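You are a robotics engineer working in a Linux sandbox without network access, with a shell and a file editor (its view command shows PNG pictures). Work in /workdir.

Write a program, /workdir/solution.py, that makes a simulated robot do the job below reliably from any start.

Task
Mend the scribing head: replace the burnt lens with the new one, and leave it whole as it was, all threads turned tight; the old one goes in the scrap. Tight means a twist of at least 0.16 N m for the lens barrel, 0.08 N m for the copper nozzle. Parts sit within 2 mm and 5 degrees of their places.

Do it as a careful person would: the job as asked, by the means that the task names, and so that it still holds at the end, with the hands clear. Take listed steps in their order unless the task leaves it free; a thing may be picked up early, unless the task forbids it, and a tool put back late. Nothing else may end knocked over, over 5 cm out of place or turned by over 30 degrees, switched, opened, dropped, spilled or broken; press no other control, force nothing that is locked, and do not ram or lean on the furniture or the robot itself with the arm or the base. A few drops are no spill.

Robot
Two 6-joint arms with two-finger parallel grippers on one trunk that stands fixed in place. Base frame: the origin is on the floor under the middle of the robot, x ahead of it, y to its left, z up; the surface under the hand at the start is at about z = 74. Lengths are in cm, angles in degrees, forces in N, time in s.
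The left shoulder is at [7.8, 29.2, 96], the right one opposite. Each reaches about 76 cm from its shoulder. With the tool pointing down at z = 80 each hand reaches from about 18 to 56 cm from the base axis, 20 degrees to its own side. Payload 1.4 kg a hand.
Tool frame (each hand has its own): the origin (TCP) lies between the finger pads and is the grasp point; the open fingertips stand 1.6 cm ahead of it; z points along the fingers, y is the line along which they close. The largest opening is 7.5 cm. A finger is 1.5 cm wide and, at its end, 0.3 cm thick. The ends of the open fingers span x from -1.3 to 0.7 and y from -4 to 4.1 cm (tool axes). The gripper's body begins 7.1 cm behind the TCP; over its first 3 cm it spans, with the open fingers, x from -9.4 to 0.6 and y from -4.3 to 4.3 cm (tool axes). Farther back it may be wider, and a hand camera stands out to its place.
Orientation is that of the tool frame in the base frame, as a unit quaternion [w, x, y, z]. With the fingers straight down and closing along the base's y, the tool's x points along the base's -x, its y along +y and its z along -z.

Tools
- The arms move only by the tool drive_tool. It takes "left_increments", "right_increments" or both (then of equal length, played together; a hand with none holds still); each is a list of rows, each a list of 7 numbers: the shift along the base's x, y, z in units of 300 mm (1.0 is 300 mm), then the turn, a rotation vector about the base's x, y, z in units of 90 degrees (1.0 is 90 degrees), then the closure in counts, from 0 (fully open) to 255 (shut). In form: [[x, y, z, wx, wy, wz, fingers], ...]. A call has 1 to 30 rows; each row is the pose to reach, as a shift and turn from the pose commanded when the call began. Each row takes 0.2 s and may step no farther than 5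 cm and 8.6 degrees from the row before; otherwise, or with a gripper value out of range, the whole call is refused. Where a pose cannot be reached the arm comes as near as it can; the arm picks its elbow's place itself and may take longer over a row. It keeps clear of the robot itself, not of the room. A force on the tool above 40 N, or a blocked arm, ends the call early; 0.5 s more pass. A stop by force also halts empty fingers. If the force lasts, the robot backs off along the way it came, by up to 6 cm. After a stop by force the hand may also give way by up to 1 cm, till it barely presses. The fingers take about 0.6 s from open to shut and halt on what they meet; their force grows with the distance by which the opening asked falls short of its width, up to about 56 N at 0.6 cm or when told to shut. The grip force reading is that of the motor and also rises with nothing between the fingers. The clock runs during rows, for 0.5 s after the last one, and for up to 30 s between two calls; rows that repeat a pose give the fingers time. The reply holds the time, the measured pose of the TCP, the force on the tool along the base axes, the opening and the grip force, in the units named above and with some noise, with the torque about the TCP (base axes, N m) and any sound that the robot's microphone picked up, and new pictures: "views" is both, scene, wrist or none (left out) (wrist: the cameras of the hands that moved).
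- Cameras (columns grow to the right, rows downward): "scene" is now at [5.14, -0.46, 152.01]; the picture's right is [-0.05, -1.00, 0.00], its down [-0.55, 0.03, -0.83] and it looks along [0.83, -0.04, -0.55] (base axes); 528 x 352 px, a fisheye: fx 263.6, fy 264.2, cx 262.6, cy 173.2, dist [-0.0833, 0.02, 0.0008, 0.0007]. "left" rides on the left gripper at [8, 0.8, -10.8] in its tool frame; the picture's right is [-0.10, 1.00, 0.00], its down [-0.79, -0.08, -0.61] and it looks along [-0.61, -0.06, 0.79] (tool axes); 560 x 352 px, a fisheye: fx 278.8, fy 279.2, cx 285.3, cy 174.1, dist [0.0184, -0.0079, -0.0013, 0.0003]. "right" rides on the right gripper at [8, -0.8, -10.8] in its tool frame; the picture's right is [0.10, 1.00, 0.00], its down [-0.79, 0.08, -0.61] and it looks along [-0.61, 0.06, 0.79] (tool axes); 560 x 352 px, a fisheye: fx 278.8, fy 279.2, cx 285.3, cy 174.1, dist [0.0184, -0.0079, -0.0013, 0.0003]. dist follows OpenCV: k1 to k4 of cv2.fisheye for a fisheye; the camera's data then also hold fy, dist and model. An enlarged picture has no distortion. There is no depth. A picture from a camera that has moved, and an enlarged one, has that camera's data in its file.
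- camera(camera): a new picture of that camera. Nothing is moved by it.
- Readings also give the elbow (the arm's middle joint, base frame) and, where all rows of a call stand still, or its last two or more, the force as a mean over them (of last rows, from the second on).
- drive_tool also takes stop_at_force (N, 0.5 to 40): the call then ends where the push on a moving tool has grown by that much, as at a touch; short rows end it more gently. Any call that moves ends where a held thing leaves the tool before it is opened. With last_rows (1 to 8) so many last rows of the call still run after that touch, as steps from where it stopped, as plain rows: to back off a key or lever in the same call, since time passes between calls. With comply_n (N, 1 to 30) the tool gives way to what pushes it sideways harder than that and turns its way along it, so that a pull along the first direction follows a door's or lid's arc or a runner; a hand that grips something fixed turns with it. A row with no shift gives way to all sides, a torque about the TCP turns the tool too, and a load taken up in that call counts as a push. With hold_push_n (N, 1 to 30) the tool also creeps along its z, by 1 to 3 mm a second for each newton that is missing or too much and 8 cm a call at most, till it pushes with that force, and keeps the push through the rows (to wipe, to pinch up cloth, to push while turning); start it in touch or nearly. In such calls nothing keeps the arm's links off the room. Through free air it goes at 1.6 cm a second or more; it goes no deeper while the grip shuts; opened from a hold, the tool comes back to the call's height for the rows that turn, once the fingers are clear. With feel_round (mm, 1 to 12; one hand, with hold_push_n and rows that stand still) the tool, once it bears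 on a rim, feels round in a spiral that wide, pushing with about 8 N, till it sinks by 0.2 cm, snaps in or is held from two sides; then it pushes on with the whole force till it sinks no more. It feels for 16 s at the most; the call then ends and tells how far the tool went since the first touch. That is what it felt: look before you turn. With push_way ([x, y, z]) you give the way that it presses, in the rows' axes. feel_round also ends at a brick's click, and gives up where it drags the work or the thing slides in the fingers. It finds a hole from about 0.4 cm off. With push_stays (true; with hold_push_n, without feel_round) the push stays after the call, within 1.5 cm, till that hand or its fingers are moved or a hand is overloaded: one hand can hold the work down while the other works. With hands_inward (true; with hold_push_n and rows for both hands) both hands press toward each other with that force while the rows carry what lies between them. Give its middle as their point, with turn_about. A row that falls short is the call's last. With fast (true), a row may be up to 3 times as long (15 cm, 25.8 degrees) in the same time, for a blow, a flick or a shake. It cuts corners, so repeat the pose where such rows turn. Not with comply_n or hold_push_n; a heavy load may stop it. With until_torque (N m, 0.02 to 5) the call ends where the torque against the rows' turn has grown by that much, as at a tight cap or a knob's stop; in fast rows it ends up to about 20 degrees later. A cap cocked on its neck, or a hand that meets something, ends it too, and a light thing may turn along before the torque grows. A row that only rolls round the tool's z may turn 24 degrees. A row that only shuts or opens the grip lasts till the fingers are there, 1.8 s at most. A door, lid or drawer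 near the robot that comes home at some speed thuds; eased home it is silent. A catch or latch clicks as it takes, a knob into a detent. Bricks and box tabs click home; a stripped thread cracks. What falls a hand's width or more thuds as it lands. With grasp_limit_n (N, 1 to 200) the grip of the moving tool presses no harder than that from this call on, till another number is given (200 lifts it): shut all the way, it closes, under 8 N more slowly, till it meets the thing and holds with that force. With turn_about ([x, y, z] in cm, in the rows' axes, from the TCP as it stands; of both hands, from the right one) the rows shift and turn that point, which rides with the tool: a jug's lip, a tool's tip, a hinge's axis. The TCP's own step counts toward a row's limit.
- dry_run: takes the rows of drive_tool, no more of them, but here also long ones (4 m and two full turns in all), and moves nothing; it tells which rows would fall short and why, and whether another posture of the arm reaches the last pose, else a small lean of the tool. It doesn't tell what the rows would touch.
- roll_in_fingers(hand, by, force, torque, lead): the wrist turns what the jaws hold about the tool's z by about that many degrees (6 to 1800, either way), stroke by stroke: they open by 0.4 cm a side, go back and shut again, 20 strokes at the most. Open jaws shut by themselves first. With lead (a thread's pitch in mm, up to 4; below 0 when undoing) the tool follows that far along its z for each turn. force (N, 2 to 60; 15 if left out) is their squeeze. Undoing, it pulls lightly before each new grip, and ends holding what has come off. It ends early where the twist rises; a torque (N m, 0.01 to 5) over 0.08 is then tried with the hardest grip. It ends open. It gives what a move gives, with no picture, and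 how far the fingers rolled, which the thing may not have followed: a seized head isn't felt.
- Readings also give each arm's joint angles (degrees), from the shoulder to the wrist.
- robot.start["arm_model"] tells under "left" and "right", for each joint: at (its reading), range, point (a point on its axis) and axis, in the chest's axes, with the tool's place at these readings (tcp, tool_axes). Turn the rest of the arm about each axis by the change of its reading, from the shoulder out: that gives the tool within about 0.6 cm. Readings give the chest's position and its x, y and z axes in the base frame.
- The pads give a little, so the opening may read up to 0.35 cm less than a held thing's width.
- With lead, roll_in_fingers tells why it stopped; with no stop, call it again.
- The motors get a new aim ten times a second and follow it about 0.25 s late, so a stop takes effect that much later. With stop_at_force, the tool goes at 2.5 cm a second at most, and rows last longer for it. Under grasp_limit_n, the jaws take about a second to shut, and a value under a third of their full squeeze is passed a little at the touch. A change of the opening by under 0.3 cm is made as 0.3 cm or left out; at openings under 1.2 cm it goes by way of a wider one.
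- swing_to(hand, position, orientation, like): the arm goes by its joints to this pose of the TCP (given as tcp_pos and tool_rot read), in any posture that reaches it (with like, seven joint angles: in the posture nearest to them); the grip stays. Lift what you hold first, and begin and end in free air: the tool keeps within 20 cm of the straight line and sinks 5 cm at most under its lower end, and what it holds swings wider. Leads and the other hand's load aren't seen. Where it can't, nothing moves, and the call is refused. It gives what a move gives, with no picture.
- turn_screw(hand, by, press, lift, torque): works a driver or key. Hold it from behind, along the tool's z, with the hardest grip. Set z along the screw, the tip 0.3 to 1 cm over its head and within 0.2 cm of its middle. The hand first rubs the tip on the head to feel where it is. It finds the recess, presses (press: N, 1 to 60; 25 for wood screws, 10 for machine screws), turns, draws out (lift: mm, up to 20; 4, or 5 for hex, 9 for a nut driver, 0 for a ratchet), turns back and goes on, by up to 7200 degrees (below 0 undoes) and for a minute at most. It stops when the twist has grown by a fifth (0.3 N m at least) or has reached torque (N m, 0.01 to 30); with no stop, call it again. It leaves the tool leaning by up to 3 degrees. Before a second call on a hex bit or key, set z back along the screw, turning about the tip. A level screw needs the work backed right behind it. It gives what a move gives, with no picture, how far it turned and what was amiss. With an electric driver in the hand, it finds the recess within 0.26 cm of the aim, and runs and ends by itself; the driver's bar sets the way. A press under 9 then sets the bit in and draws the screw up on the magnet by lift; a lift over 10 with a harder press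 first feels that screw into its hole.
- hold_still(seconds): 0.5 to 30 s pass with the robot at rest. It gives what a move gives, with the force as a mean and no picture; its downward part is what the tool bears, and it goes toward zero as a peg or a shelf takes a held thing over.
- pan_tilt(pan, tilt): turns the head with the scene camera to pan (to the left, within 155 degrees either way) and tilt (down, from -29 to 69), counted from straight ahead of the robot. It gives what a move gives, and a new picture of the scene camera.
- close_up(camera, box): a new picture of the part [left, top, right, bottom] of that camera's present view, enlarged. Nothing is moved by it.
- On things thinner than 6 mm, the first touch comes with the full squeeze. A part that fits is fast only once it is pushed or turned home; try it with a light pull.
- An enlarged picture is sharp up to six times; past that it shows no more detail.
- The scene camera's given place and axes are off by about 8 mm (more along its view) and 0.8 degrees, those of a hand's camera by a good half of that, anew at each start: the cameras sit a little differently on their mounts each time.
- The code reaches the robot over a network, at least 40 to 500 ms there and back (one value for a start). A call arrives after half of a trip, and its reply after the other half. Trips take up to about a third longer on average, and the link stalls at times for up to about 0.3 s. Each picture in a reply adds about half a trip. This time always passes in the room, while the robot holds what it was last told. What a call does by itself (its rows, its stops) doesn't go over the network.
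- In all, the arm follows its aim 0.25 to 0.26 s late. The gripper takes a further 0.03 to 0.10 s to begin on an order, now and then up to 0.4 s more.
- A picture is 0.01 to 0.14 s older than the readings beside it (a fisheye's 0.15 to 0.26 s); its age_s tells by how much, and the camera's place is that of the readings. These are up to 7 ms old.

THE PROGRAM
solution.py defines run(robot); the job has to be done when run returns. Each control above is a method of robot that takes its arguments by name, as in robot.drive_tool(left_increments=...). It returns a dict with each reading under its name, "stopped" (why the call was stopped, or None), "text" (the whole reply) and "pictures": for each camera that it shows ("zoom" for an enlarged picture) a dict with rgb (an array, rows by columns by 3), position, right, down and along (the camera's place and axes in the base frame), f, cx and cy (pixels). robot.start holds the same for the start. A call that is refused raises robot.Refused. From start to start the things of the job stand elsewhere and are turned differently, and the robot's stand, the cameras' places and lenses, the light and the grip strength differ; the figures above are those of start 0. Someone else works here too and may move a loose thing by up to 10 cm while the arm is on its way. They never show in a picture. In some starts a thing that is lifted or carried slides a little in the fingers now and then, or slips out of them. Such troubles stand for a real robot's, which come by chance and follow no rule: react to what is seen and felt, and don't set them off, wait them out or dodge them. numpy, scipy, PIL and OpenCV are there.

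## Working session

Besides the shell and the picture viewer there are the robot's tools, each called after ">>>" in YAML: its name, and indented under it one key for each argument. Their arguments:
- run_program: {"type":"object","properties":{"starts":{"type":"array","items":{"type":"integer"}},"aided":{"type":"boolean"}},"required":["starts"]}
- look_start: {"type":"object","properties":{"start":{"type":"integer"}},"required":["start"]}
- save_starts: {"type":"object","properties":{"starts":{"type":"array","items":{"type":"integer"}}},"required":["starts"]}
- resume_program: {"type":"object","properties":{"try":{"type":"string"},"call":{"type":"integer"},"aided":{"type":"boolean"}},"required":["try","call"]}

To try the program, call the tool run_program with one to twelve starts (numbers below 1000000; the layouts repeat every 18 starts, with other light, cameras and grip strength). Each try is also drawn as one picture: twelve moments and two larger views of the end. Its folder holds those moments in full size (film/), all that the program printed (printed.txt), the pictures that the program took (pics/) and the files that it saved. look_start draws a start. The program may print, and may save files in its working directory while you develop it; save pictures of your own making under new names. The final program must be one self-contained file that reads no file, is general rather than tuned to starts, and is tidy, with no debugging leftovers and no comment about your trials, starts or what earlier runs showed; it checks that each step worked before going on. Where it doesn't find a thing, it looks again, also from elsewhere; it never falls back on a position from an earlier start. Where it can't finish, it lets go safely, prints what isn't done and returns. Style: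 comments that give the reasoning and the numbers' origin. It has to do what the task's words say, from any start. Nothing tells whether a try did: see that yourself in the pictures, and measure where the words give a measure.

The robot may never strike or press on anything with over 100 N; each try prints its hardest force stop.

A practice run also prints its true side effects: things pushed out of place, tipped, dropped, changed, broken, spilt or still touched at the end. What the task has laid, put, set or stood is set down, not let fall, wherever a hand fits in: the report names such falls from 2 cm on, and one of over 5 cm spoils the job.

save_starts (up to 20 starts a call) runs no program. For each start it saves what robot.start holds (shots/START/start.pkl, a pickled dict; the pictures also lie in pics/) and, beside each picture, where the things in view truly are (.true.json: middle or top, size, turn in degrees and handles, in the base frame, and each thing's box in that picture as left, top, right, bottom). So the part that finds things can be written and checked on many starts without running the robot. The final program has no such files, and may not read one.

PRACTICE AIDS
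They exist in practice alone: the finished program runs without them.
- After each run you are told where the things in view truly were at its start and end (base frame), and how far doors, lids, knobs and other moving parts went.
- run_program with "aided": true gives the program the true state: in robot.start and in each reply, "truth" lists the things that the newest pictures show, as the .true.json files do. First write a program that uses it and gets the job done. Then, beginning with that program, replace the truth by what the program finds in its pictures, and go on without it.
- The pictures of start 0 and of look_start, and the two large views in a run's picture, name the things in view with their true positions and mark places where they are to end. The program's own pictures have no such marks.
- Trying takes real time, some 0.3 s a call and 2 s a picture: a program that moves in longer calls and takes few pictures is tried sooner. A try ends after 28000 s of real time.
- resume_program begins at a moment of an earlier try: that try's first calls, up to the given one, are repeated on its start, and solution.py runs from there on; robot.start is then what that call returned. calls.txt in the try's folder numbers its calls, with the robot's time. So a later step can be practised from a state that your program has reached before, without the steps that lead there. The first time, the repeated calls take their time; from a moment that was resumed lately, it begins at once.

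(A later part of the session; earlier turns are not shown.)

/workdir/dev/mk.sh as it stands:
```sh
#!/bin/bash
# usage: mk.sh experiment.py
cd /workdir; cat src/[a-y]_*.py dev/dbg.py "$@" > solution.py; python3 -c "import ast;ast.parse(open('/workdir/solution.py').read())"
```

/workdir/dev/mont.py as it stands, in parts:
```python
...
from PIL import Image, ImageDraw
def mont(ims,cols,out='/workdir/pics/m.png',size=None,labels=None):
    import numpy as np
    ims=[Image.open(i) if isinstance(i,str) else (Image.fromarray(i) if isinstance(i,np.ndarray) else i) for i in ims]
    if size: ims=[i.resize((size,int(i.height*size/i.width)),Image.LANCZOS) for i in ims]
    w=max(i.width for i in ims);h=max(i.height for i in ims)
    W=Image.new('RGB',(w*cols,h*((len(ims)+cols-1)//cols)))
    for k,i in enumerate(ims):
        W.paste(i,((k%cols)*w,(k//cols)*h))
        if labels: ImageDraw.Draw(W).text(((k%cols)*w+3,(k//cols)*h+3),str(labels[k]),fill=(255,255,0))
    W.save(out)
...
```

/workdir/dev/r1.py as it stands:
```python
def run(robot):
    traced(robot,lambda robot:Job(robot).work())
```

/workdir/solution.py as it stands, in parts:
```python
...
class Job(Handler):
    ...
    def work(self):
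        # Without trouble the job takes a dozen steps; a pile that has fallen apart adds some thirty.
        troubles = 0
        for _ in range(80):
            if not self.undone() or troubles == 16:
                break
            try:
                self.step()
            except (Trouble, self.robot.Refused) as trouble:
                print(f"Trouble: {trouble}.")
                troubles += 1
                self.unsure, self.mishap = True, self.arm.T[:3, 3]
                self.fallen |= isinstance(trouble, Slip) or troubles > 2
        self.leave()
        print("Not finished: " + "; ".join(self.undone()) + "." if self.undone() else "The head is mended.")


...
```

>>> run_program:
  starts: [144,145,146,147,148,149,150,151,152,153,154,155]

```text
start 144: the program ran to its end; ended at 1808 s after 911 calls; force stops 0; side effects: lh gas on the floor; picture: runs/035_start144/film.png
truly, at the start (base frame, cm): scribing head middle [46.8, 2.8, 76.6], turned -51.0 degrees; lens middle [47.2, -7.5, 74.9], turned -57.0 degrees; lens barrel middle [46.8, 2.8, 82.7], turned -51.0 degrees; copper nozzle middle [46.8, 2.8, 87.5], turned -51.0 degrees; scrap top [48.6, 22.3, 74.4], turned 54.0 degrees; scrap tray middle [48.6, 22.3, 75.1], turned -126.0 degrees; lens coaster middle [48.5, -16.0, 74.3], turned -90.0 degrees; red hose plug middle [40.3, 46.8, 74.7], turned -180.0 degrees; green hose plug middle [36.1, 48.3, 74.7], turned -180.0 degrees; leaflet middle [67.0, 1.0, 88.3], turned -90.0 degrees; yellow hose plug middle [44.5, 48.3, 74.7], turned -180.0 degrees
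truly, at the end (base frame, cm): scribing head middle [47.1, 2.8, 76.6], turned -47.0 degrees; lens middle [47.2, -7.5, 74.9], turned -57.0 degrees; spacer ring middle [34.6, -5.4, 74.9], turned -154.0 degrees; cover window middle [39.4, -19.5, 74.9], turned 77.0 degrees; lens barrel middle [34.7, 8.9, 78.4], turned 12.0 degrees; copper nozzle middle [34.7, 8.9, 83.2], turned 12.0 degrees; burnt lens middle [47.1, 2.8, 79.7], turned -46.0 degrees; scrap top [48.6, 22.3, 74.4], turned 54.0 degrees; green hose plug middle [36.1, 48.3, 74.7], turned -180.0 degrees; red hose plug middle [40.3, 46.8, 74.7], turned -180.0 degrees; yellow hose plug middle [44.5, 48.3, 74.7], turned -180.0 degrees; white hose plug middle [48.7, 46.8, 74.7], turned -180.0 degrees; scrap tray middle [48.6, 22.3, 75.1], turned -126.0 degrees; blue hose plug middle [52.9, 48.3, 74.7], turned -180.0 degrees; lens coaster middle [48.5, -16.0, 74.3], turned -90.0 degrees
Trouble: the burnt lens with what is on it is not where or as it was.
Trouble: the gas ring is not where or as it was.
Trouble: the cover window is not where or as it was.
Trouble: the gas ring is nowhere to be seen.
Trouble: the gas ring is nowhere to be seen.
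Trouble: the gas ring is nowhere to be seen.
Trouble: the gas ring is nowhere to be seen.
Trouble: the gas ring is nowhere to be seen.
Trouble: the gas ring is nowhere to be seen.
Trouble: the gas ring is nowhere to be seen.
Trouble: the gas ring is nowhere to be seen.
Trouble: the gas ring is nowhere to be seen.
Trouble: the gas ring is nowhere to be seen.
Trouble: the gas ring is nowhere to be seen.
Trouble: the gas ring is nowhere to be seen.
Trouble: the gas ring is nowhere to be seen.
Not finished: the new lens is not in the head; the head is not whole; the threads are not tight; the burnt lens has not been seen in the scrap.

start 145: the program ran to its end; ended at 460 s after 274 calls; force stops 0; side effects: none; picture: runs/035_start145/film.png
truly, at the start (base frame, cm): scribing head middle [33.2, -6.2, 76.6], turned -47.0 degrees; lens middle [50.5, -28.8, 74.9], turned 18.0 degrees; lens barrel middle [33.2, -6.2, 82.7], turned -47.0 degrees; copper nozzle middle [33.2, -6.2, 87.5], turned -47.0 degrees; scrap top [40.7, 15.5, 74.4], turned 96.0 degrees; lens coaster middle [43.5, -21.0, 74.3], turned -90.0 degrees; scrap tray middle [40.7, 15.5, 75.1], turned -84.0 degrees; leaflet middle [61.4, -0.3, 88.3], turned -88.0 degrees; red hose plug middle [35.3, 41.8, 74.7], turned -180.0 degrees; green hose plug middle [31.1, 43.3, 74.7], turned -180.0 degrees
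truly, at the end (base frame, cm): scribing head middle [33.3, -6.2, 76.6], turned -50.0 degrees; lens middle [33.3, -6.2, 79.7], turned 56.0 degrees; lens barrel middle [33.3, -6.2, 82.7], turned 22.0 degrees; copper nozzle middle [33.3, -6.2, 87.5], turned 22.0 degrees; burnt lens middle [40.7, 15.3, 75.3], turned -45.0 degrees; scrap top [40.7, 15.6, 74.4], turned 96.0 degrees; green hose plug middle [31.1, 43.3, 74.7], turned -180.0 degrees; red hose plug middle [35.3, 41.8, 74.7], turned -180.0 degrees; yellow hose plug middle [39.5, 43.3, 74.7], turned -180.0 degrees; white hose plug middle [43.7, 41.8, 74.7], turned -180.0 degrees; blue hose plug middle [47.9, 43.3, 74.7], turned -180.0 degrees; lens coaster middle [43.5, -21.0, 74.3], turned -90.0 degrees; scrap tray middle [40.7, 15.6, 75.1], turned -84.0 degrees
The head is mended.

start 146: the program ran to its end; ended at 474 s after 262 calls; force stops 0; side effects: none; picture: runs/035_start146/film.png
truly, at the start (base frame, cm): scribing head middle [40.4, -15.5, 76.6], turned -141.0 degrees; lens middle [36.5, -33.1, 74.9], turned 148.0 degrees; lens barrel middle [40.4, -15.5, 82.7], turned -141.0 degrees; copper nozzle middle [40.4, -15.5, 87.5], turned -141.0 degrees; scrap top [42.3, 2.1, 74.4], turned 108.0 degrees; red hose plug middle [35.3, 36.8, 74.7], turned -180.0 degrees; green hose plug middle [31.1, 38.3, 74.7], turned -180.0 degrees; yellow hose plug middle [39.5, 38.3, 74.7], turned -180.0 degrees; lens coaster middle [43.5, -26.0, 74.3], turned -90.0 degrees; white hose plug middle [43.7, 36.8, 74.7], turned -180.0 degrees; blue hose plug middle [47.9, 38.3, 74.7], turned -180.0 degrees; leaflet middle [60.5, -12.2, 88.3], turned -94.0 degrees; scrap tray middle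 [42.3, 2.1, 75.1], turned -72.0 degrees
truly, at the end (base frame, cm): scribing head middle [40.5, -15.5, 76.6], turned -142.0 degrees; lens middle [40.5, -15.5, 79.7], turned 175.0 degrees; lens barrel middle [40.5, -15.5, 82.7], turned -84.0 degrees; copper nozzle middle [40.5, -15.5, 87.5], turned -84.0 degrees; burnt lens middle [42.0, 2.2, 75.3], turned -131.0 degrees; scrap top [42.3, 2.1, 74.4], turned 108.0 degrees; green hose plug middle [31.1, 38.3, 74.7], turned -180.0 degrees; red hose plug middle [35.3, 36.8, 74.7], turned -180.0 degrees; yellow hose plug middle [39.5, 38.3, 74.7], turned -180.0 degrees; white hose plug middle [43.7, 36.8, 74.7], turned -180.0 degrees; blue hose plug middle [47.9, 38.3, 74.7], turned -180.0 degrees; lens coaster middle [43.5, -26.0, 74.3], turned -90.0 degrees; leaflet middle [60.5, -12.2, 88.3], turned -94.0 degrees
The head is mended.

start 147: the program ran to its end; ended at 455 s after 260 calls; force stops 0; side effects: none; picture: runs/035_start147/film.png
truly, at the start (base frame, cm): scribing head middle [47.1, -8.3, 76.6], turned -146.0 degrees; lens middle [52.9, -21.8, 74.9], turned 159.0 degrees; lens barrel middle [47.1, -8.3, 82.7], turned -146.0 degrees; copper nozzle middle [47.1, -8.3, 87.5], turned -146.0 degrees; scrap top [45.8, 7.3, 74.4], turned 116.0 degrees; scrap tray middle [45.8, 7.3, 75.1], turned -64.0 degrees; lens coaster middle [48.5, -31.0, 74.3], turned -90.0 degrees; green hose plug middle [36.1, 33.3, 74.7], turned -180.0 degrees; red hose plug middle [40.3, 31.8, 74.7], turned -180.0 degrees; leaflet middle [66.3, -14.3, 88.3], turned -91.0 degrees; yellow hose plug middle [44.5, 33.3, 74.7], turned -180.0 degrees; white hose plug middle [48.7, 31.8, 74.7], turned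 -180.0 degrees
truly, at the end (base frame, cm): scribing head middle [47.3, -8.2, 76.6], turned -149.0 degrees; lens middle [47.3, -8.3, 79.7], turned 175.0 degrees; lens barrel middle [47.3, -8.2, 82.7], turned -89.0 degrees; copper nozzle middle [47.3, -8.2, 87.5], turned -89.0 degrees; burnt lens middle [46.8, 5.8, 75.3], turned -132.0 degrees; scrap top [45.8, 7.3, 74.4], turned 116.0 degrees; green hose plug middle [36.1, 33.3, 74.7], turned -180.0 degrees; red hose plug middle [40.3, 31.8, 74.7], turned -180.0 degrees; yellow hose plug middle [44.5, 33.3, 74.7], turned -180.0 degrees; white hose plug middle [48.7, 31.8, 74.7], turned -180.0 degrees; lens coaster middle [48.5, -31.0, 74.3], turned -90.0 degrees; blue hose plug middle [52.9, 33.3, 74.7], turned -180.0 degrees; scrap tray middle [45.8, 7.3, 75.1], turned -64.0 degrees
The head is mended.

start 148: the program ran to its end; ended at 422 s after 244 calls; force stops 0; side effects: none; picture: runs/035_start148/film.png
truly, at the start (base frame, cm): scribing head middle [26.5, -18.7, 76.6], turned -86.0 degrees; lens middle [42.3, -16.5, 74.9], turned -119.0 degrees; lens barrel middle [26.5, -18.7, 82.7], turned -86.0 degrees; copper nozzle middle [26.5, -18.7, 87.5], turned -86.0 degrees; scrap top [34.1, 7.9, 74.4], turned 85.0 degrees; red hose plug middle [30.3, 36.8, 74.7], turned -180.0 degrees; yellow hose plug middle [34.5, 38.3, 74.7], turned -180.0 degrees; green hose plug middle [26.1, 38.3, 74.7], turned -180.0 degrees; white hose plug middle [38.7, 36.8, 74.7], turned -180.0 degrees; lens coaster middle [38.5, -26.0, 74.3], turned -90.0 degrees; blue hose plug middle [42.9, 38.3, 74.7], turned -180.0 degrees; scrap tray middle [34.1, 7.9, 75.1], turned -95.0 degrees;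 leaflet middle [55.8, -13.0, 88.3], turned -91.0 degrees
truly, at the end (base frame, cm): scribing head middle [26.5, -18.6, 76.6], turned -87.0 degrees; lens middle [26.6, -18.6, 79.7], turned -88.0 degrees; lens barrel middle [26.5, -18.6, 82.7], turned -64.0 degrees; copper nozzle middle [26.5, -18.6, 87.5], turned -64.0 degrees; burnt lens middle [34.0, 7.9, 75.3], turned -84.0 degrees; scrap top [34.1, 7.9, 74.4], turned 85.0 degrees; green hose plug middle [26.1, 38.3, 74.7], turned -180.0 degrees; red hose plug middle [30.3, 36.8, 74.7], turned -180.0 degrees; yellow hose plug middle [34.5, 38.3, 74.7], turned -180.0 degrees; white hose plug middle [38.7, 36.8, 74.7], turned -180.0 degrees; blue hose plug middle [42.9, 38.3, 74.7], turned -180.0 degrees; lens coaster middle [38.5, -26.0, 74.3], turned -90.0 degrees; leaflet middle [55.8, -13.0, 88.3], turned -91.0 degrees; scrap tray middle [34.1, 7.9, 75.1], turned -95.0 degrees
The head is mended.

start 149: the program ran to its end; ended at 468 s after 282 calls; force stops 0; side effects: none; picture: runs/035_start149/film.png
truly, at the start (base frame, cm): scribing head middle [29.6, 8.6, 76.6], turned -17.0 degrees; lens middle [32.1, 23.0, 74.9], turned -17.0 degrees; lens barrel middle [29.6, 8.6, 82.7], turned -17.0 degrees; copper nozzle middle [29.6, 8.6, 87.5], turned -17.0 degrees; scrap top [22.0, 39.6, 74.4], turned 131.0 degrees; scrap tray middle [22.0, 39.6, 75.1], turned -49.0 degrees; leaflet middle [51.5, 27.9, 88.3], turned -45.0 degrees; lens coaster middle [45.6, 8.8, 74.3], turned -45.0 degrees; white hose plug middle [1.4, 53.4, 74.7], turned -135.0 degrees; blue hose plug middle [3.3, 57.4, 74.7], turned -135.0 degrees; yellow hose plug middle [-2.6, 51.5, 74.7], turned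 -135.0 degrees
truly, at the end (base frame, cm): scribing head middle [29.7, 8.6, 76.6], turned -17.0 degrees; lens middle [29.7, 8.6, 79.7], turned -30.0 degrees; lens barrel middle [29.7, 8.6, 82.7], turned 49.0 degrees; copper nozzle middle [29.7, 8.6, 87.5], turned 49.0 degrees; burnt lens middle [23.4, 38.2, 75.3], turned 115.0 degrees; scrap top [22.0, 39.6, 74.4], turned 131.0 degrees; scrap tray middle [22.0, 39.6, 75.1], turned -49.0 degrees; leaflet middle [51.5, 27.9, 88.3], turned -45.0 degrees; white hose plug middle [1.4, 53.4, 74.7], turned -135.0 degrees; blue hose plug middle [3.3, 57.4, 74.7], turned -135.0 degrees; yellow hose plug middle [-2.6, 51.5, 74.7], turned -135.0 degrees; lens coaster middle [45.6, 8.8, 74.3], turned -45.0 degrees
The head is mended.

start 150: the program ran to its end; ended at 443 s after 253 calls; force stops 0; side effects: none; picture: runs/035_start150/film.png
truly, at the start (base frame, cm): scribing head middle [47.6, 3.4, 76.6], turned -56.0 degrees; lens middle [53.4, 13.4, 74.9], turned -118.0 degrees; lens barrel middle [47.6, 3.4, 82.7], turned -56.0 degrees; copper nozzle middle [47.6, 3.4, 87.5], turned -56.0 degrees; scrap top [36.5, 22.0, 74.4], turned 119.0 degrees; scrap tray middle [36.5, 22.0, 75.1], turned -61.0 degrees; leaflet middle [59.2, 35.5, 88.3], turned -45.0 degrees; lens coaster middle [59.8, 8.8, 74.3], turned -45.0 degrees
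truly, at the end (base frame, cm): scribing head middle [47.7, 3.4, 76.6], turned -58.0 degrees; lens middle [47.7, 3.4, 79.7], turned -133.0 degrees; lens barrel middle [47.7, 3.4, 82.7], turned 12.0 degrees; copper nozzle middle [47.7, 3.4, 87.5], turned 12.0 degrees; burnt lens middle [36.5, 22.2, 75.3], turned -37.0 degrees; scrap top [36.5, 22.0, 74.4], turned 119.0 degrees; scrap tray middle [36.5, 22.0, 75.1], turned -61.0 degrees; white hose plug middle [15.5, 53.4, 74.7], turned -135.0 degrees; leaflet middle [59.2, 35.5, 88.3], turned -45.0 degrees; blue hose plug middle [17.5, 57.4, 74.7], turned -135.0 degrees
The head is mended.

start 151: the program ran to its end; ended at 407 s after 270 calls; force stops 0; side effects: none; picture: runs/035_start151/film.png
truly, at the start (base frame, cm): scribing head middle [38.3, 9.0, 76.6], turned -123.0 degrees; lens middle [35.9, 22.1, 74.9], turned -139.0 degrees; lens barrel middle [38.3, 9.0, 82.7], turned -123.0 degrees; copper nozzle middle [38.3, 9.0, 87.5], turned -123.0 degrees; scrap top [23.3, 31.5, 74.4], turned 115.0 degrees; leaflet middle [46.3, 33.0, 88.3], turned -44.0 degrees; scrap tray middle [23.3, 31.5, 75.1], turned -65.0 degrees; lens coaster middle [49.1, 5.3, 74.3], turned -45.0 degrees
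truly, at the end (base frame, cm): scribing head middle [38.3, 9.0, 76.6], turned -124.0 degrees; lens middle [38.3, 9.0, 79.7], turned -157.0 degrees; lens barrel middle [38.3, 9.0, 82.7], turned -54.0 degrees; copper nozzle middle [38.3, 9.0, 87.5], turned -54.0 degrees; burnt lens middle [25.0, 32.4, 75.3], turned -177.0 degrees; scrap top [23.3, 31.5, 74.4], turned 115.0 degrees; leaflet middle [46.3, 33.0, 88.3], turned -44.0 degrees; scrap tray middle [23.3, 31.5, 75.1], turned -65.0 degrees; blue hose plug middle [6.8, 53.9, 74.7], turned -135.0 degrees
The head is mended.

start 152: the program ran to its end; ended at 511 s after 271 calls; force stops 0; side effects: none; picture: runs/035_start152/film.png
truly, at the start (base frame, cm): scribing head middle [48.2, -7.2, 76.6], turned -90.0 degrees; lens middle [61.4, -13.5, 74.9], turned -154.0 degrees; lens barrel middle [48.2, -7.2, 82.7], turned -90.0 degrees; copper nozzle middle [48.2, -7.2, 87.5], turned -90.0 degrees; scrap top [56.3, 9.1, 74.4], turned 83.0 degrees; green hose plug middle [46.1, 33.3, 74.7], turned -180.0 degrees; scrap tray middle [56.3, 9.1, 75.1], turned -97.0 degrees; red hose plug middle [50.3, 31.8, 74.7], turned -180.0 degrees; yellow hose plug middle [54.5, 33.3, 74.7], turned -180.0 degrees; white hose plug middle [58.7, 31.8, 74.7], turned -180.0 degrees; lens coaster middle [58.5, -31.0, 74.3], turned -90.0 degrees
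truly, at the end (base frame, cm): scribing head middle [48.6, -7.4, 76.6], turned -94.0 degrees; lens barrel middle [48.6, -7.4, 82.7], turned -32.0 degrees; copper nozzle middle [48.6, -7.4, 87.5], turned -32.0 degrees; burnt lens middle [54.3, 7.7, 75.3], turned -73.0 degrees; scrap top [56.3, 9.1, 74.4], turned 83.0 degrees; green hose plug middle [46.1, 33.3, 74.7], turned -180.0 degrees; red hose plug middle [50.3, 31.8, 74.7], turned -180.0 degrees; yellow hose plug middle [54.5, 33.3, 74.7], turned -180.0 degrees; lens coaster middle [58.5, -31.0, 74.3], turned -90.0 degrees; white hose plug middle [58.7, 31.8, 74.7], turned -180.0 degrees; blue hose plug middle [62.9, 33.3, 74.7], turned -180.0 degrees
The head is mended.

start 153: the program ran to its end; ended at 539 s after 294 calls; force stops 0; side effects: none; picture: runs/035_start153/film.png
truly, at the start (base frame, cm): scribing head middle [48.9, -9.5, 76.6], turned -61.0 degrees; lens middle [68.4, -8.0, 74.9], turned 19.0 degrees; lens barrel middle [48.9, -9.5, 82.7], turned -61.0 degrees; copper nozzle middle [48.9, -9.5, 87.5], turned -61.0 degrees; scrap top [39.1, 5.8, 74.4], turned 104.0 degrees; scrap tray middle [39.1, 5.8, 75.1], turned -76.0 degrees; red hose plug middle [20.2, 22.7, 74.7], turned -135.0 degrees; green hose plug middle [16.2, 20.8, 74.7], turned -135.0 degrees; yellow hose plug middle [22.1, 26.7, 74.7], turned -135.0 degrees; white hose plug middle [26.2, 28.6, 74.7], turned -135.0 degrees; blue hose plug middle [28.1, 32.7, 74.7], turned -135.0 degrees
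truly, at the end (base frame, cm): scribing head middle [49.0, -9.5, 76.6], turned -64.0 degrees; lens middle [49.0, -9.5, 79.7], turned -2.0 degrees; lens barrel middle [49.0, -9.5, 82.7], turned -3.0 degrees; copper nozzle middle [49.0, -9.5, 87.5], turned -3.0 degrees; burnt lens middle [39.0, 5.8, 75.3], turned -37.0 degrees; scrap top [39.1, 5.8, 74.4], turned 104.0 degrees; blue hose plug middle [28.1, 32.7, 74.7], turned -135.0 degrees; white hose plug middle [26.2, 28.6, 74.7], turned -135.0 degrees; yellow hose plug middle [22.1, 26.7, 74.7], turned -135.0 degrees; red hose plug middle [20.2, 22.7, 74.7], turned -135.0 degrees; green hose plug middle [16.2, 20.8, 74.7], turned -135.0 degrees; scrap tray middle [39.1, 5.8, 75.1], turned -76.0 degrees
The head is mended.

start 154: the program ran to its end; ended at 474 s after 260 calls; force stops 0; side effects: none; picture: runs/035_start154/film.png
truly, at the start (base frame, cm): scribing head middle [36.2, -5.1, 76.6], turned -114.0 degrees; lens middle [23.3, -7.0, 74.9], turned 128.0 degrees; lens barrel middle [36.2, -5.1, 82.7], turned -114.0 degrees; copper nozzle middle [36.2, -5.1, 87.5], turned -114.0 degrees; scrap top [37.0, 13.3, 74.4], turned 74.0 degrees; lens coaster middle [38.5, -16.0, 74.3], turned -90.0 degrees; scrap tray middle [37.0, 13.3, 75.1], turned -106.0 degrees; leaflet middle [54.4, -5.1, 88.3], turned -88.0 degrees
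truly, at the end (base frame, cm): scribing head middle [36.2, -4.9, 76.6], turned -113.0 degrees; lens middle [36.2, -5.0, 79.7], turned 113.0 degrees; lens barrel middle [36.2, -4.9, 82.7], turned -37.0 degrees; copper nozzle middle [36.2, -4.9, 87.5], turned -37.0 degrees; burnt lens middle [37.0, 13.1, 75.3], turned -105.0 degrees; scrap top [37.0, 13.3, 74.4], turned 74.0 degrees; red hose plug middle [30.3, 46.8, 74.7], turned -180.0 degrees; green hose plug middle [26.1, 48.3, 74.7], turned -180.0 degrees; yellow hose plug middle [34.5, 48.3, 74.7], turned -180.0 degrees; white hose plug middle [38.7, 46.8, 74.7], turned -180.0 degrees; blue hose plug middle [42.9, 48.3, 74.7], turned -180.0 degrees; lens coaster middle [38.5, -16.0, 74.3], turned -90.0 degrees; scrap tray middle [37.0, 13.3, 75.1], turned -106.0 degrees; leaflet middle [54.4, -5.1, 88.3], turned -88.0 degrees
The head is mended.

start 155: the program ran to its end; ended at 404 s after 259 calls; force stops 0; side effects: none; picture: runs/035_start155/film.png
truly, at the start (base frame, cm): scribing head middle [40.3, -14.6, 76.6], turned -162.0 degrees; lens middle [40.3, -40.8, 74.9], turned 4.0 degrees; lens barrel middle [40.3, -14.6, 82.7], turned -162.0 degrees; copper nozzle middle [40.3, -14.6, 87.5], turned -162.0 degrees; scrap top [36.3, 4.5, 74.4], turned 85.0 degrees; scrap tray middle [36.3, 4.5, 75.1], turned -95.0 degrees; lens coaster middle [38.5, -36.0, 74.3], turned -90.0 degrees; leaflet middle [56.5, -14.3, 88.3], turned -89.0 degrees; red hose plug middle [30.3, 26.8, 74.7], turned -180.0 degrees; green hose plug middle [26.1, 28.3, 74.7], turned -180.0 degrees; yellow hose plug middle [34.5, 28.3, 74.7], turned -180.0 degrees; white hose plug middle [38.7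, 26.8, 74.7], turned -180.0 degrees; blue hose plug middle [42.9, 28.3, 74.7], turned -180.0 degrees
truly, at the end (base frame, cm): scribing head middle [40.4, -14.6, 76.6], turned -163.0 degrees; lens middle [40.4, -14.6, 79.7], turned 44.0 degrees; lens barrel middle [40.4, -14.6, 82.7], turned -96.0 degrees; copper nozzle middle [40.4, -14.6, 87.5], turned -96.0 degrees; burnt lens middle [36.4, 4.4, 75.3], turned -147.0 degrees; scrap top [36.3, 4.5, 74.4], turned 85.0 degrees; green hose plug middle [26.1, 28.3, 74.7], turned -180.0 degrees; red hose plug middle [30.3, 26.8, 74.7], turned -180.0 degrees; yellow hose plug middle [34.5, 28.3, 74.7], turned -180.0 degrees; lens coaster middle [38.5, -36.0, 74.3], turned -90.0 degrees; white hose plug middle [38.7, 26.8, 74.7], turned -180.0 degrees; blue hose plug middle [42.9, 28.3, 74.7], turned -180.0 degrees; leaflet middle [56.5, -14.3, 88.3], turned -89.0 degrees; scrap tray middle [36.3, 4.5, 75.1], turned -95.0 degrees
The head is mended.
```

View /workdir/runs/035_start144/film.png

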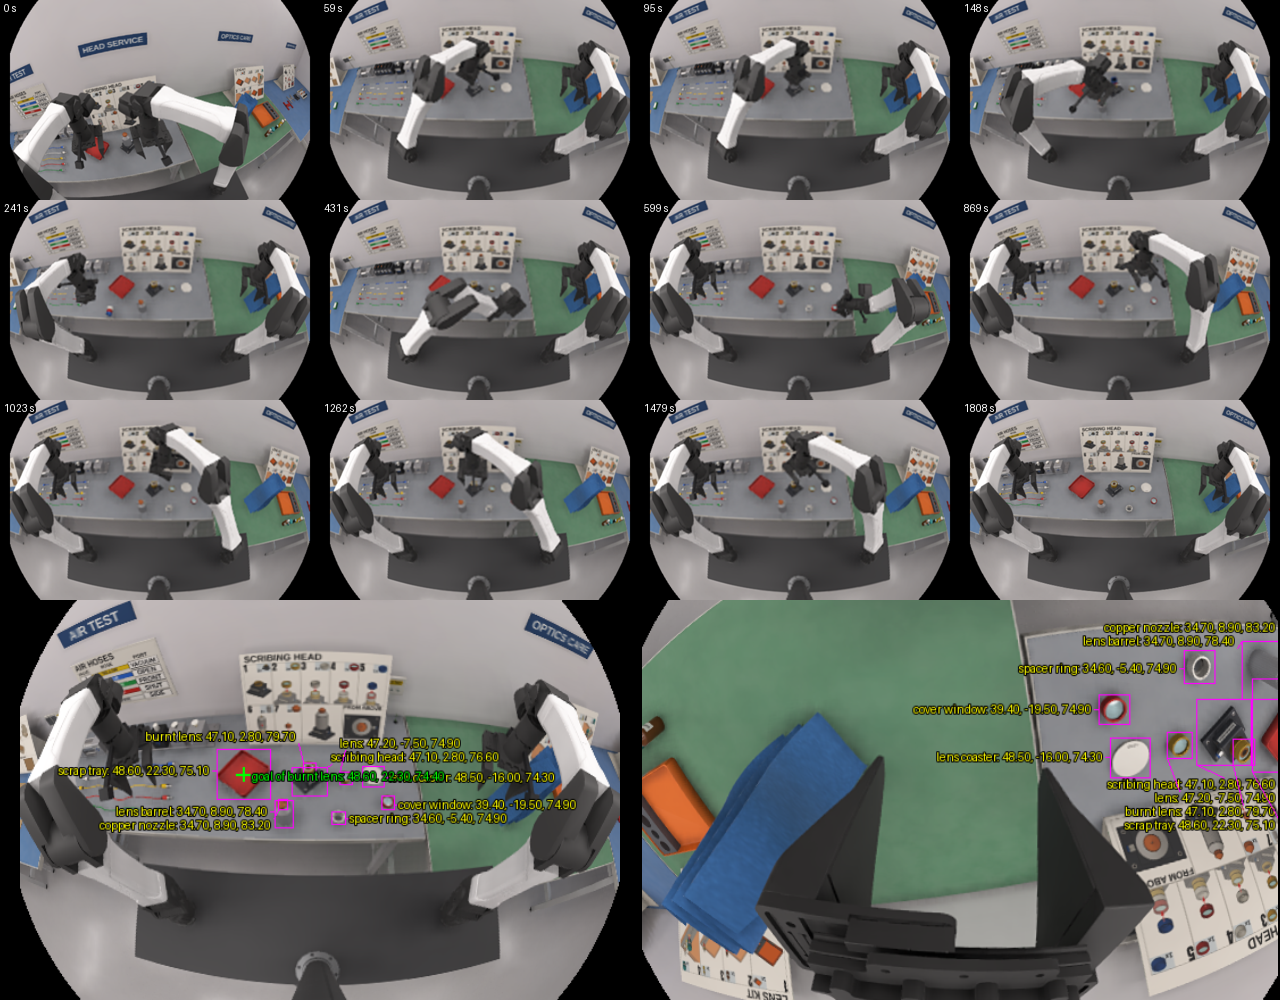

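```bash
cd /workdir; ls runs/035_start144 runs/035_start144/pics | head -70 | tr '\n' ' '; sed -n 70,112p runs/035_start144/calls.txt | cut -c1-170
```

```text
runs/035_start144: calls.txt film film.png pics printed.txt solution.py  runs/035_start144/pics: 000_left.json 000_left.png 000_right.json 000_right.png 000_scene.json 000_scene.png 003_scene.json 003_scene.png 004_zoom.json 004_zoom.png 005_zoom.json 005_zoom.png 008_zoom.json 008_zoom.png 009_zoom.json 009_zoom.png 011_zoom.json 011_zoom.png 014_zoom.json 014_zoom.png 016_zoom.json 016_zoom.png 020_zoom.json 020_zoom.png 023_zoom.json 023_zoom.png 033_zoom.json 033_zoom.png 041_zoom.json 041_zoom.png 048_zoom.json 048_zoom.png 057_zoom.json 057_zoom.png 067_zoom.json 067_zoom.png 076_zoom.json 076_zoom.png 083_zoom.json 083_zoom.png 086_zoom.json 086_zoom.png 091_zoom.json 091_zoom.png 096_zoom.json 096_zoom.png 102_zoom.json 102_zoom.png 105_zoom.json 105_zoom.png 107_zoom.json 107_zoom.png 115_zoom.json 115_zoom.png 120_zoom.json 120_zoom.png 125_zoom.json 125_zoom.png 126_left.json 126_left.png 127_zoom.json 70 129.1 s drive_tool
71 131.3 s drive_tool
72 132.9 s drive_tool
73 133.1 s close_up
74 136.1 s drive_tool
75 140.2 s drive_tool
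76 140.4 s close_up
77 141.9 s drive_tool
78 143.8 s drive_tool
79 146.1 s drive_tool
80 148.0 s drive_tool
81 148.2 s close_up
82 150.1 s drive_tool
83 152.5 s drive_tool
84 152.7 s close_up
85 155.5 s drive_tool
86 155.7 s close_up
87 157.4 s drive_tool
88 160.7 s drive_tool
89 162.2 s drive_tool
90 163.5 s drive_tool
91 168.9 s drive_tool
92 169.1 s close_up
93 170.8 s drive_tool
94 172.7 s drive_tool
95 175.4 s drive_tool
96 177.1 s drive_tool
97 177.3 s close_up
98 179.0 s drive_tool
99 181.6 s drive_tool
100 184.2 s drive_tool
101 184.4 s close_up
102 185.9 s camera
103 186.2 s close_up
104 188.0 s close_up
105 191.8 s drive_tool
106 192.0 s camera
107 192.3 s close_up
108 192.7 s close_up
109 193.0 s close_up
110 193.4 s close_up
111 197.2 s close_up
112 199.9 s close_up
```

```bash
cd /workdir; cat dev/mont.py; ls runs/035_start144/pics/*.png | sed 's/.*\///; s/.png//' | tr '\n' ' ' | cut -c1-2500; cat > dev/mp.py <<'EOF'
# usage: mp.py RUNDIR idx... : montage of the run's own pictures
import sys,glob,cv2,numpy as np
d=sys.argv[1]; ims=[]
for i in sys.argv[2:]:
    f=glob.glob(f'/workdir/runs/{d}/pics/{int(i):03d}_*.png')[0]; im=cv2.imread(f)
    im=cv2.resize(im,(int(400*im.shape[1]/im.shape[0]),400),interpolation=cv2.INTER_AREA); cv2.putText(im,i,(4,16),0,0.6,(0,255,255),2); ims.append(im)
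rows=[[]]
for im in ims:
    if sum(x.shape[1] for x in rows[-1])+im.shape[1]>1650: rows.append([])
    rows[-1].append(im)
rows=[np.hstack(r) for r in rows]; w=max(r.shape[1] for r in rows)
cv2.imwrite('/workdir/pics/m.png',np.vstack([np.pad(r,((0,0),(0,w-r.shape[1]),(0,0))) for r in rows]))
EOF
```

```text
import sys
from PIL import Image, ImageDraw
def mont(ims,cols,out='/workdir/pics/m.png',size=None,labels=None):
    import numpy as np
    ims=[Image.open(i) if isinstance(i,str) else (Image.fromarray(i) if isinstance(i,np.ndarray) else i) for i in ims]
    if size: ims=[i.resize((size,int(i.height*size/i.width)),Image.LANCZOS) for i in ims]
    w=max(i.width for i in ims);h=max(i.height for i in ims)
    W=Image.new('RGB',(w*cols,h*((len(ims)+cols-1)//cols)))
    for k,i in enumerate(ims):
        W.paste(i,((k%cols)*w,(k//cols)*h))
        if labels: ImageDraw.Draw(W).text(((k%cols)*w+3,(k//cols)*h+3),str(labels[k]),fill=(255,255,0))
    W.save(out)
if __name__=='__main__':
    fs=sys.argv[3:]
    mont(fs,int(sys.argv[1]),size=int(sys.argv[2]) or None,labels=[f.split('/')[-1][:-4] for f in fs])
000_left 000_right 000_scene 003_scene 004_zoom 005_zoom 008_zoom 009_zoom 011_zoom 014_zoom 016_zoom 020_zoom 023_zoom 033_zoom 041_zoom 048_zoom 057_zoom 067_zoom 076_zoom 083_zoom 086_zoom 091_zoom 096_zoom 102_zoom 105_zoom 107_zoom 115_zoom 120_zoom 125_zoom 126_left 127_zoom 128_zoom 131_left 132_zoom 133_zoom 134_zoom 135_zoom 136_zoom 137_zoom 138_zoom 140_zoom 141_zoom 142_zoom 143_zoom 147_zoom 150_zoom 152_zoom 154_zoom 157_zoom 159_zoom 165_zoom 170_zoom 174_zoom 176_zoom 182_zoom 188_zoom 193_zoom 195_zoom 198_zoom 204_zoom 210_zoom 214_zoom 218_zoom 219_left 221_left 222_zoom 225_left 227_left 229_zoom 230_zoom 231_zoom 232_zoom 234_left 236_left 238_left 239_zoom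 241_left 244_left 246_left 247_zoom 249_left 251_left 253_left 255_left 257_left 260_left 263_zoom 264_zoom 267_zoom 269_zoom 271_zoom 274_zoom 277_zoom 279_zoom 285_zoom 292_zoom 297_zoom 298_right 300_right 301_zoom 303_right 305_right 307_zoom 308_zoom 309_zoom 310_zoom 312_right 315_right 317_right 319_right 321_right 323_right 325_right 327_right 329_right 331_right 333_right 336_right 338_right 340_right 342_right 345_zoom 347_zoom 353_zoom 358_zoom 359_right 361_right 363_right 365_right 367_zoom 368_zoom 369_zoom 370_zoom 372_right 374_right 376_right 379_right 381_right 383_right 385_right 387_right 389_right 391_right 393_right 395_right 397_right 399_right 402_right 406_zoom 407_right 409_right 410_zoom 412_right 414_right 416_zoom 417_zoom 418_zoom 419_zoom 421_right 423_right 425_right 427_right 429_right 432_right 434_right 436_right 438_right 440_right 442_right 444_right 446_right 448_right 450_right 454_zoom 455_right 458_right 459_zoom 461_right 463_right 465_zoom 466_zoom 467_zoom 468_zoom 470_right 472_right 474_right 476_right 478_right 480_right 482_right 484_right 486_right 489_right 491_right 493_right 495_right 497_right 499_right 502_zoom 503_right 505_right 506_zoom 508_right 510_right 512_zoom 513_zoom 514_zoom 515_zoom 517_right 519_right 522_right 524_right 526_right 528_right 530_right 532_right 534_right 536_right 538_right 540_right 542_right 544_right 546_right 549_zoom 550_right 553_right 554_zoom 556_right 558_right 560_zoom 561_zoom 562_zoom 563_zoom 565_right 567_right 569_right 571_right 573_right 575_right 577_right 579_right 581_right 583_right 585_right 588_right 590_right 592_right 594_right 597_zoom 598_right 600_right 601_zoom 603_right 605_right 607_zoom 608_zoom 609_zoom 610_zoom 612_right 614_right 616_right 618_right 620_right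 623_rig
```

```bash
cd /workdir; python3 dev/mp.py 035_start144 105 107 115 120 125 126 127 128 131
```

```text
(no output)
```

View /workdir/pics/m.png

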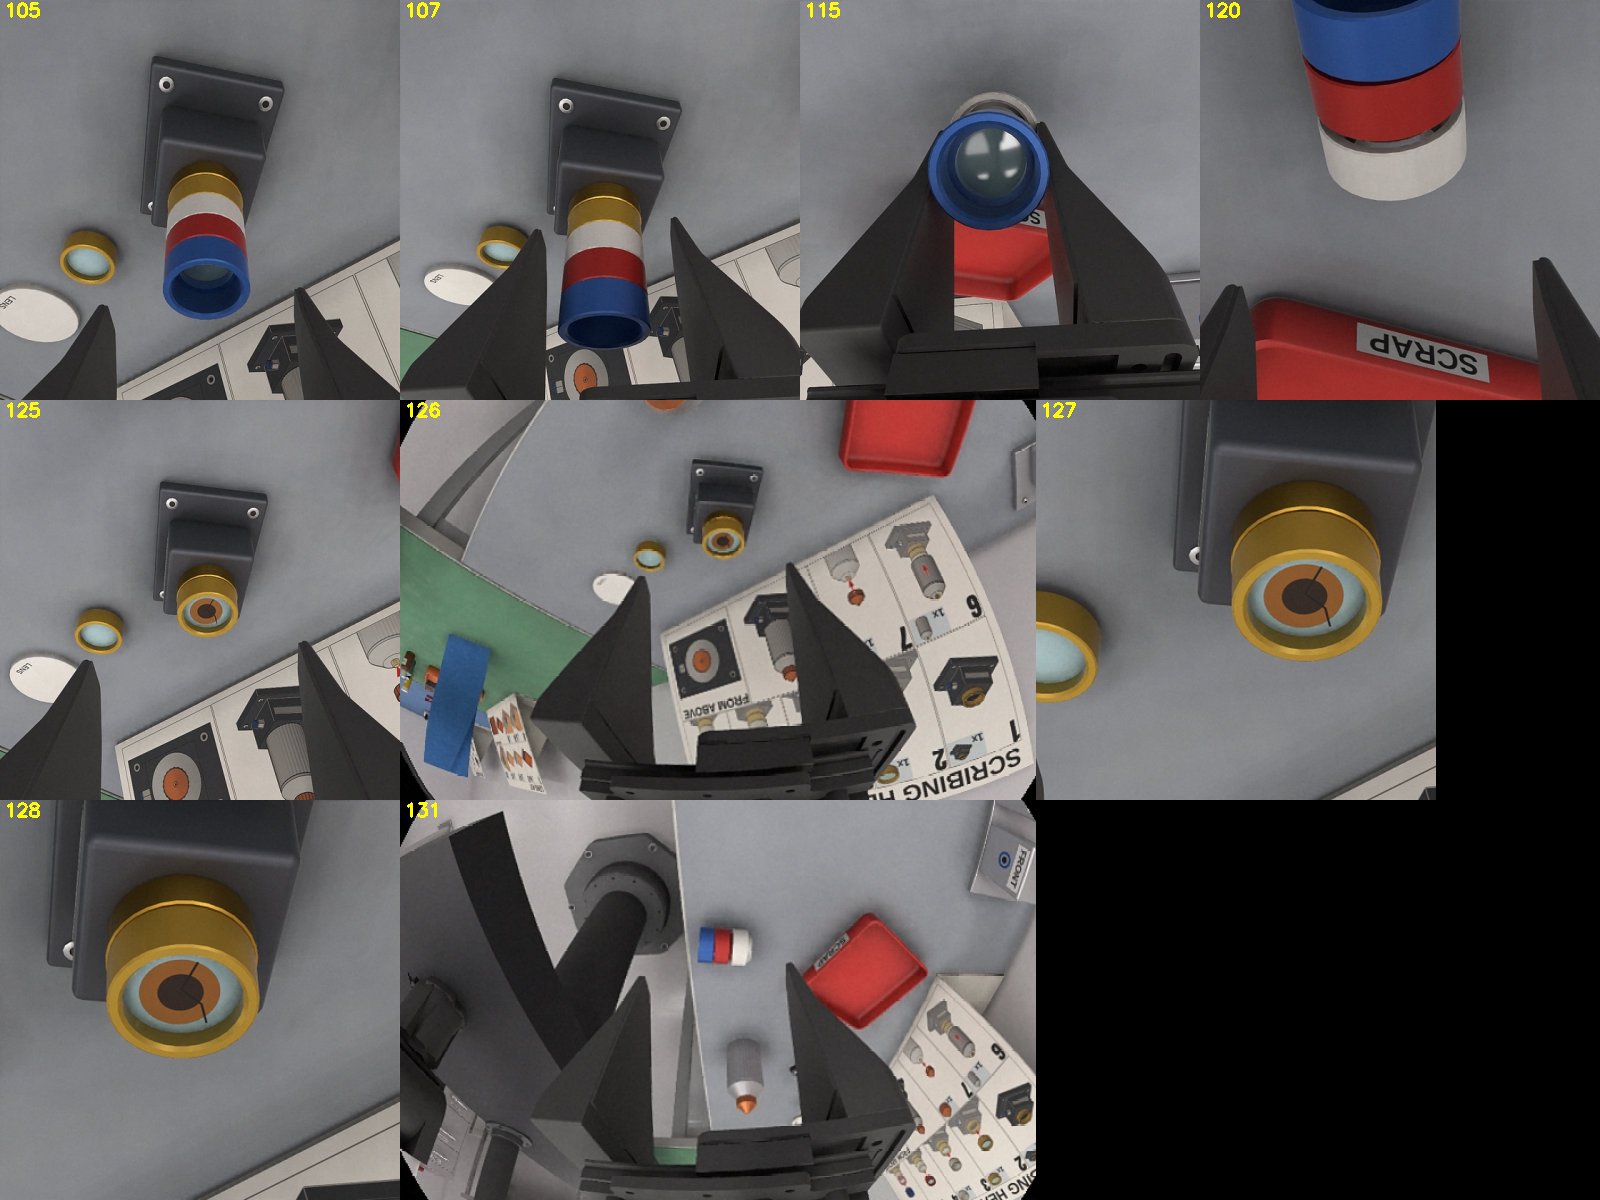

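```bash
cd /workdir; sed -i "s/^_wrap(Job,'came_along'.*/_wrap(Job,'came_along',lambda j,r,o,p:say('along',r),True)/" dev/trace.py; dev/mk.sh dev/trace.py dev/r1.py; sed -i 's/troubles == 16/troubles == 1/' solution.py; sed -i 's/for _ in range(80):/for _ in range(6):/' solution.py; grep -n "troubles == \|for _ in range(6)" solution.py
```

```text
2132:        for _ in range(6):
2133:            if not self.undone() or troubles == 1:
```

>>> run_program:
  starts: [144]
  aided: true

```text
start 144: the program ran to its end; ended at 207 s after 110 calls; force stops 0; side effects: none; picture: runs/036_start144/film.png
truly, at the start (base frame, cm): scribing head middle [46.8, 2.8, 76.6], turned -51.0 degrees; lens middle [47.2, -7.5, 74.9], turned -57.0 degrees; lens barrel middle [46.8, 2.8, 82.7], turned -51.0 degrees; copper nozzle middle [46.8, 2.8, 87.5], turned -51.0 degrees; scrap top [48.6, 22.3, 74.4], turned 54.0 degrees; scrap tray middle [48.6, 22.3, 75.1], turned -126.0 degrees; lens coaster middle [48.5, -16.0, 74.3], turned -90.0 degrees; red hose plug middle [40.3, 46.8, 74.7], turned -180.0 degrees; green hose plug middle [36.1, 48.3, 74.7], turned -180.0 degrees; leaflet middle [67.0, 1.0, 88.3], turned -90.0 degrees; yellow hose plug middle [44.5, 48.3, 74.7], turned -180.0 degrees
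truly, at the end (base frame, cm): scribing head middle [46.8, 2.6, 76.6], turned -49.0 degrees; lens middle [46.8, 2.6, 79.7], turned -33.0 degrees; spacer ring middle [35.1, 26.6, 76.3], turned -21.0 degrees; cover window middle [35.1, 26.6, 77.7], turned -21.0 degrees; gas ring middle [35.1, 26.6, 79.1], turned -21.0 degrees; lens barrel middle [34.7, 8.7, 78.4], turned 14.0 degrees; copper nozzle middle [34.7, 8.7, 83.2], turned 14.0 degrees; burnt lens middle [35.1, 26.6, 74.9], turned -21.0 degrees; scrap top [48.6, 22.3, 74.4], turned 54.0 degrees; green hose plug middle [36.1, 48.3, 74.7], turned -180.0 degrees; red hose plug middle [40.3, 46.8, 74.7], turned -180.0 degrees; yellow hose plug middle [44.5, 48.3, 74.7], turned -180.0 degrees; white hose plug middle [48.7, 46.8, 74.7], turned -180.0 degrees; scrap tray middle [48.6, 22.3, 75.1], turned -126.0 degrees; blue hose plug middle [52.9, 48.3, 74.7], turned -180.0 degrees; lens coaster middle [48.5, -16.0, 74.3], turned -90.0 degrees
Not finished: the head is not whole; the threads are not tight; the burnt lens has not been seen in the scrap.
```

```bash
cd /workdir; cat > solution.py <<'EOF'
def run(robot):
    print(robot.start['text'][:900])
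    r=robot.close_up(camera='left',box=[190,60,400,270])
    for t in r.get('truth',[]):
        if 'centre' in t and any(w in t['name'] for w in('head','lens','ring','window')): print(t['name'],t['centre'],t['tilt'])
    robot.close_up(camera='scene',box=[215,110,305,200])
EOF
sed -n '/ pick /,/set_down/p' runs/036_start144/dbg.txt | cut -c1-220 | head -40
```

```text
  58  pick barrel t 113.3
  59   route 1 to [44.17  4.4  92.8 ] hd -34 lean 15 clear 2.8
  61   fit head 1.00 d [-0.03  0.1  -0.06  0.14  0.12  0.1 ] at [46.31  2.99 74.09]
  63   fit head 0.98 d [-0.   -0.13  0.   -0.12 -0.03 -0.14] at [46.31  2.86 74.09]
  65   squeeze (45, 4.64) True 4.58
  66   lag [-0.09 -0.01 -0.3   0.23  0.31 -0.01] F [ 2.1 -1.5 -3.1] M -0.03 hd -33.9 z 84.56
  67   fit barrel 0.97 d [ 0.01 -0.08  0.05 -0.15 -0.43  0.  ] at [46.23  2.87 79.5 ]
  67   fit head 1.00 d [-0.05 -0.03  0.12  1.    1.16 -0.  ] at [46.27  2.83 74.21]
  67   along False
  68  set_down barrel t 129.1
  75  pick burnt lens with what is on it t None
  76   route 5 to [44.5   4.13 88.8 ] hd -34 lean 15 clear 2.2
  78   fit head 0.95 d [ 0.03  0.16 -0.04  0.36  0.06  0.19] at [46.34  3.02 74.05]
  80   fit head 0.91 d [-0.06 -0.19  0.02 -0.06 -0.05 -0.25] at [46.28  2.83 74.08]
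  81   squeeze (15, 3.49) True 3.37
  83   lag [-0.08  0.07 -0.28  0.1   0.29  0.16] F [-0.3  0.1 -1.1] M 0.0 hd -33.8 z 83.04
  83  set_down burnt lens with what is on it t 155.9
  90  pick new lens head t None
  91   route 16 to [45.59 -5.85 79.62] hd -59 lean 24 clear 1.6
  93   fit new lens 0.97 d [0.3  0.06 0.18 0.22 0.04 0.06] at [46.82 -7.31 74.18] genuine True
  95   fit new lens 0.95 d [-0.13 -0.26 -0.02 -0.16 -0.13  0.02] at [46.69 -7.57 74.16] genuine True
  97   squeeze (15, 3.49) True 3.42
  98   lag [-0.06  0.   -0.31  0.    0.25  0.04] F [ 0.  -0.4 -0.9] M 0.0 hd -58.6 z 78.36
  98  put_on new lens t 186.0
  98   route 10 to [46.01  2.94 83.34] hd -34 lean 24 clear 1.6
 100   fit new lens 0.94 d [-0.07 -0.02  0.01 -0.15  0.25 -0.  ] at [46.11  2.88 80.52] genuine True
 100   fit head 0.90 d [-0.    0.01  0.13 -0.31 -0.18  0.23] at [46.28  2.84 74.21]
 100   off [-0.17  0.02  1.51]
 102   fit new lens 0.92 d [ 0.01  0.05  0.02  0.1  -0.15  0.  ] at [46.28  2.92 79.79] genuine True
 102   fit head 0.94 d [ 0.04  0.12 -0.05 -0.01 -0.11  0.14] at [46.32  2.96 74.16]
 102   off [-0.02 -0.05  0.83]
 103   lag [ 0.   -0.01  0.13 -0.11 -0.32  0.09] F [-0.29 -0.53  5.49] M 0.01 hd -33.9 z 81.37
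 104   fit new lens 0.98 d [-0.01  0.   -0.02  0.26  0.57  0.  ] at [46.29  2.89 78.81] genuine True
 104   fit head 0.89 d [-0.03 -0.01 -0.06 -0.04 -0.08 -0.  ] at [46.29  2.95 74.1 ]
 104   off [ 0.03 -0.07 -0.09]
 107   fit head 0.83 d [ 0.07 -0.02  0.    0.37  0.05 -0.17] at [46.36  2.93 74.11]
 107   fit head 0.88 d [-0.02  0.02  0.07 -0.33 -0.1   0.17] at [46.34  2.95 74.18]
 107   fit new lens 0.96 d [-0.02 -0.03 -0.05  0.39  0.39  0.  ] at [46.3   2.93 78.93] genuine True
 107   check True ['new'] False askew False
 107    TRUE head [46.8, 2.6, 76.6] y-49 t0; lens [46.8, 2.6, 79.7] y-33 t0; barrel [34.7, 8.7, 78.4] y14 t0; spacer [35.1, 26.6, 76.3] y-21 t0; cover [35.1, 26.6, 77.7] y-21 t0; burnt [35.1, 26.6, 74.9] y-21 t0; gas [35
```

>>> resume_program:
  try: "035_start144"
  call: 88
  aided: true

```text
start 144: the program ran to its end; ended at 161 s after 2 calls; force stops 0; side effects: lh burnt is still touched; lh spacer is still touched; picture: runs/037_start144/film.png
truly, at the start (base frame, cm): scribing head middle [46.8, 2.8, 76.6], turned -51.0 degrees; lens middle [47.2, -7.5, 74.9], turned -57.0 degrees; lens barrel middle [46.8, 2.8, 82.7], turned -51.0 degrees; copper nozzle middle [46.8, 2.8, 87.5], turned -51.0 degrees; scrap top [48.6, 22.3, 74.4], turned 54.0 degrees; scrap tray middle [48.6, 22.3, 75.1], turned -126.0 degrees; lens coaster middle [48.5, -16.0, 74.3], turned -90.0 degrees; red hose plug middle [40.3, 46.8, 74.7], turned -180.0 degrees; green hose plug middle [36.1, 48.3, 74.7], turned -180.0 degrees; leaflet middle [67.0, 1.0, 88.3], turned -90.0 degrees; yellow hose plug middle [44.5, 48.3, 74.7], turned -180.0 degrees
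truly, at the end (base frame, cm): scribing head middle [46.8, 2.7, 76.6], turned -51.0 degrees; lens middle [47.2, -7.5, 74.9], turned -57.0 degrees; spacer ring middle [46.8, 2.8, 81.1], turned -50.0 degrees; cover window middle [46.8, 2.8, 82.5], turned -50.0 degrees; gas ring middle [46.8, 2.7, 83.9], turned -50.0 degrees; lens barrel middle [34.7, 8.9, 78.4], turned 12.0 degrees; copper nozzle middle [34.7, 8.9, 83.2], turned 12.0 degrees; burnt lens middle [46.8, 2.8, 79.7], turned -50.0 degrees; scrap top [48.6, 22.3, 74.4], turned 54.0 degrees; leaflet middle [67.0, 1.0, 88.3], turned -90.0 degrees; lens coaster middle [48.5, -16.0, 74.3], turned -90.0 degrees; scrap tray middle [48.6, 22.3, 75.1], turned -126.0 degrees; white hose plug middle [48.7, 46.8, 74.7], turned -180.0 degrees
clock: 160.7
left_tcp_pos: [46.61, 2.42, 81.63]
left_tool_rot: [0.137, 0.304, 0.942, -0.049]
left_contact_force: [2.6, -1.7, 2.1]
left_mean force: [1.05, -0.88, 0.49]
left_moment: [0.06, 0.1, -0.03]
left_opening: 3.37
left_grip_force: 15.2
left_joint angles: [34.0, 50.0, 0.0, 70.1, 43.2, 89.0, -1.6]
left_elbow: [24.38, 17.6, 112.98]
right_tcp_pos: [28.41, -38.2, 101.02]
right_tool_rot: [0.001, 0.175, 0.985, 0.0]
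right_contact_force: [0.5, 0.1, 0.6]
right_mean force: [-0.19, -0.06, 0.05]
right_moment: [0.0, -0.02, -0.02]
right_opening: 7.5
right_grip_force: 0.1
right_joint angles: [-20.1, 2.4, 0.0, 95.3, 82.2, 90.0, 0.0]
right_elbow: [8.91, -31.1, 122.4]
left joints allow a turn about the tool's z of: [120.0, -120.0]
chest position: [0.01, -0.0, 96.01]
chest axes: [[1.0, 0.0, 0.0], [0.0, 1.0, 0.0], [0.0, 0.0, 1.0]]
head pan, tilt: [-0.1, 62.0]
scribing head [46.8, 2.7, 76.6] 0
lens [47.2, -7.5, 74.9] 0
spacer ring [46.8, 2.8, 81.1] 0
cover window [46.8, 2.8, 82.5] 0
gas ring [46.8, 2.7, 83.9] 0
lens barrel [34.7, 8.9, 78.4] 0
burnt lens [46.8, 2.8, 79.7] 0
lens coaster [48.5, -16.0, 74.3] 0
```

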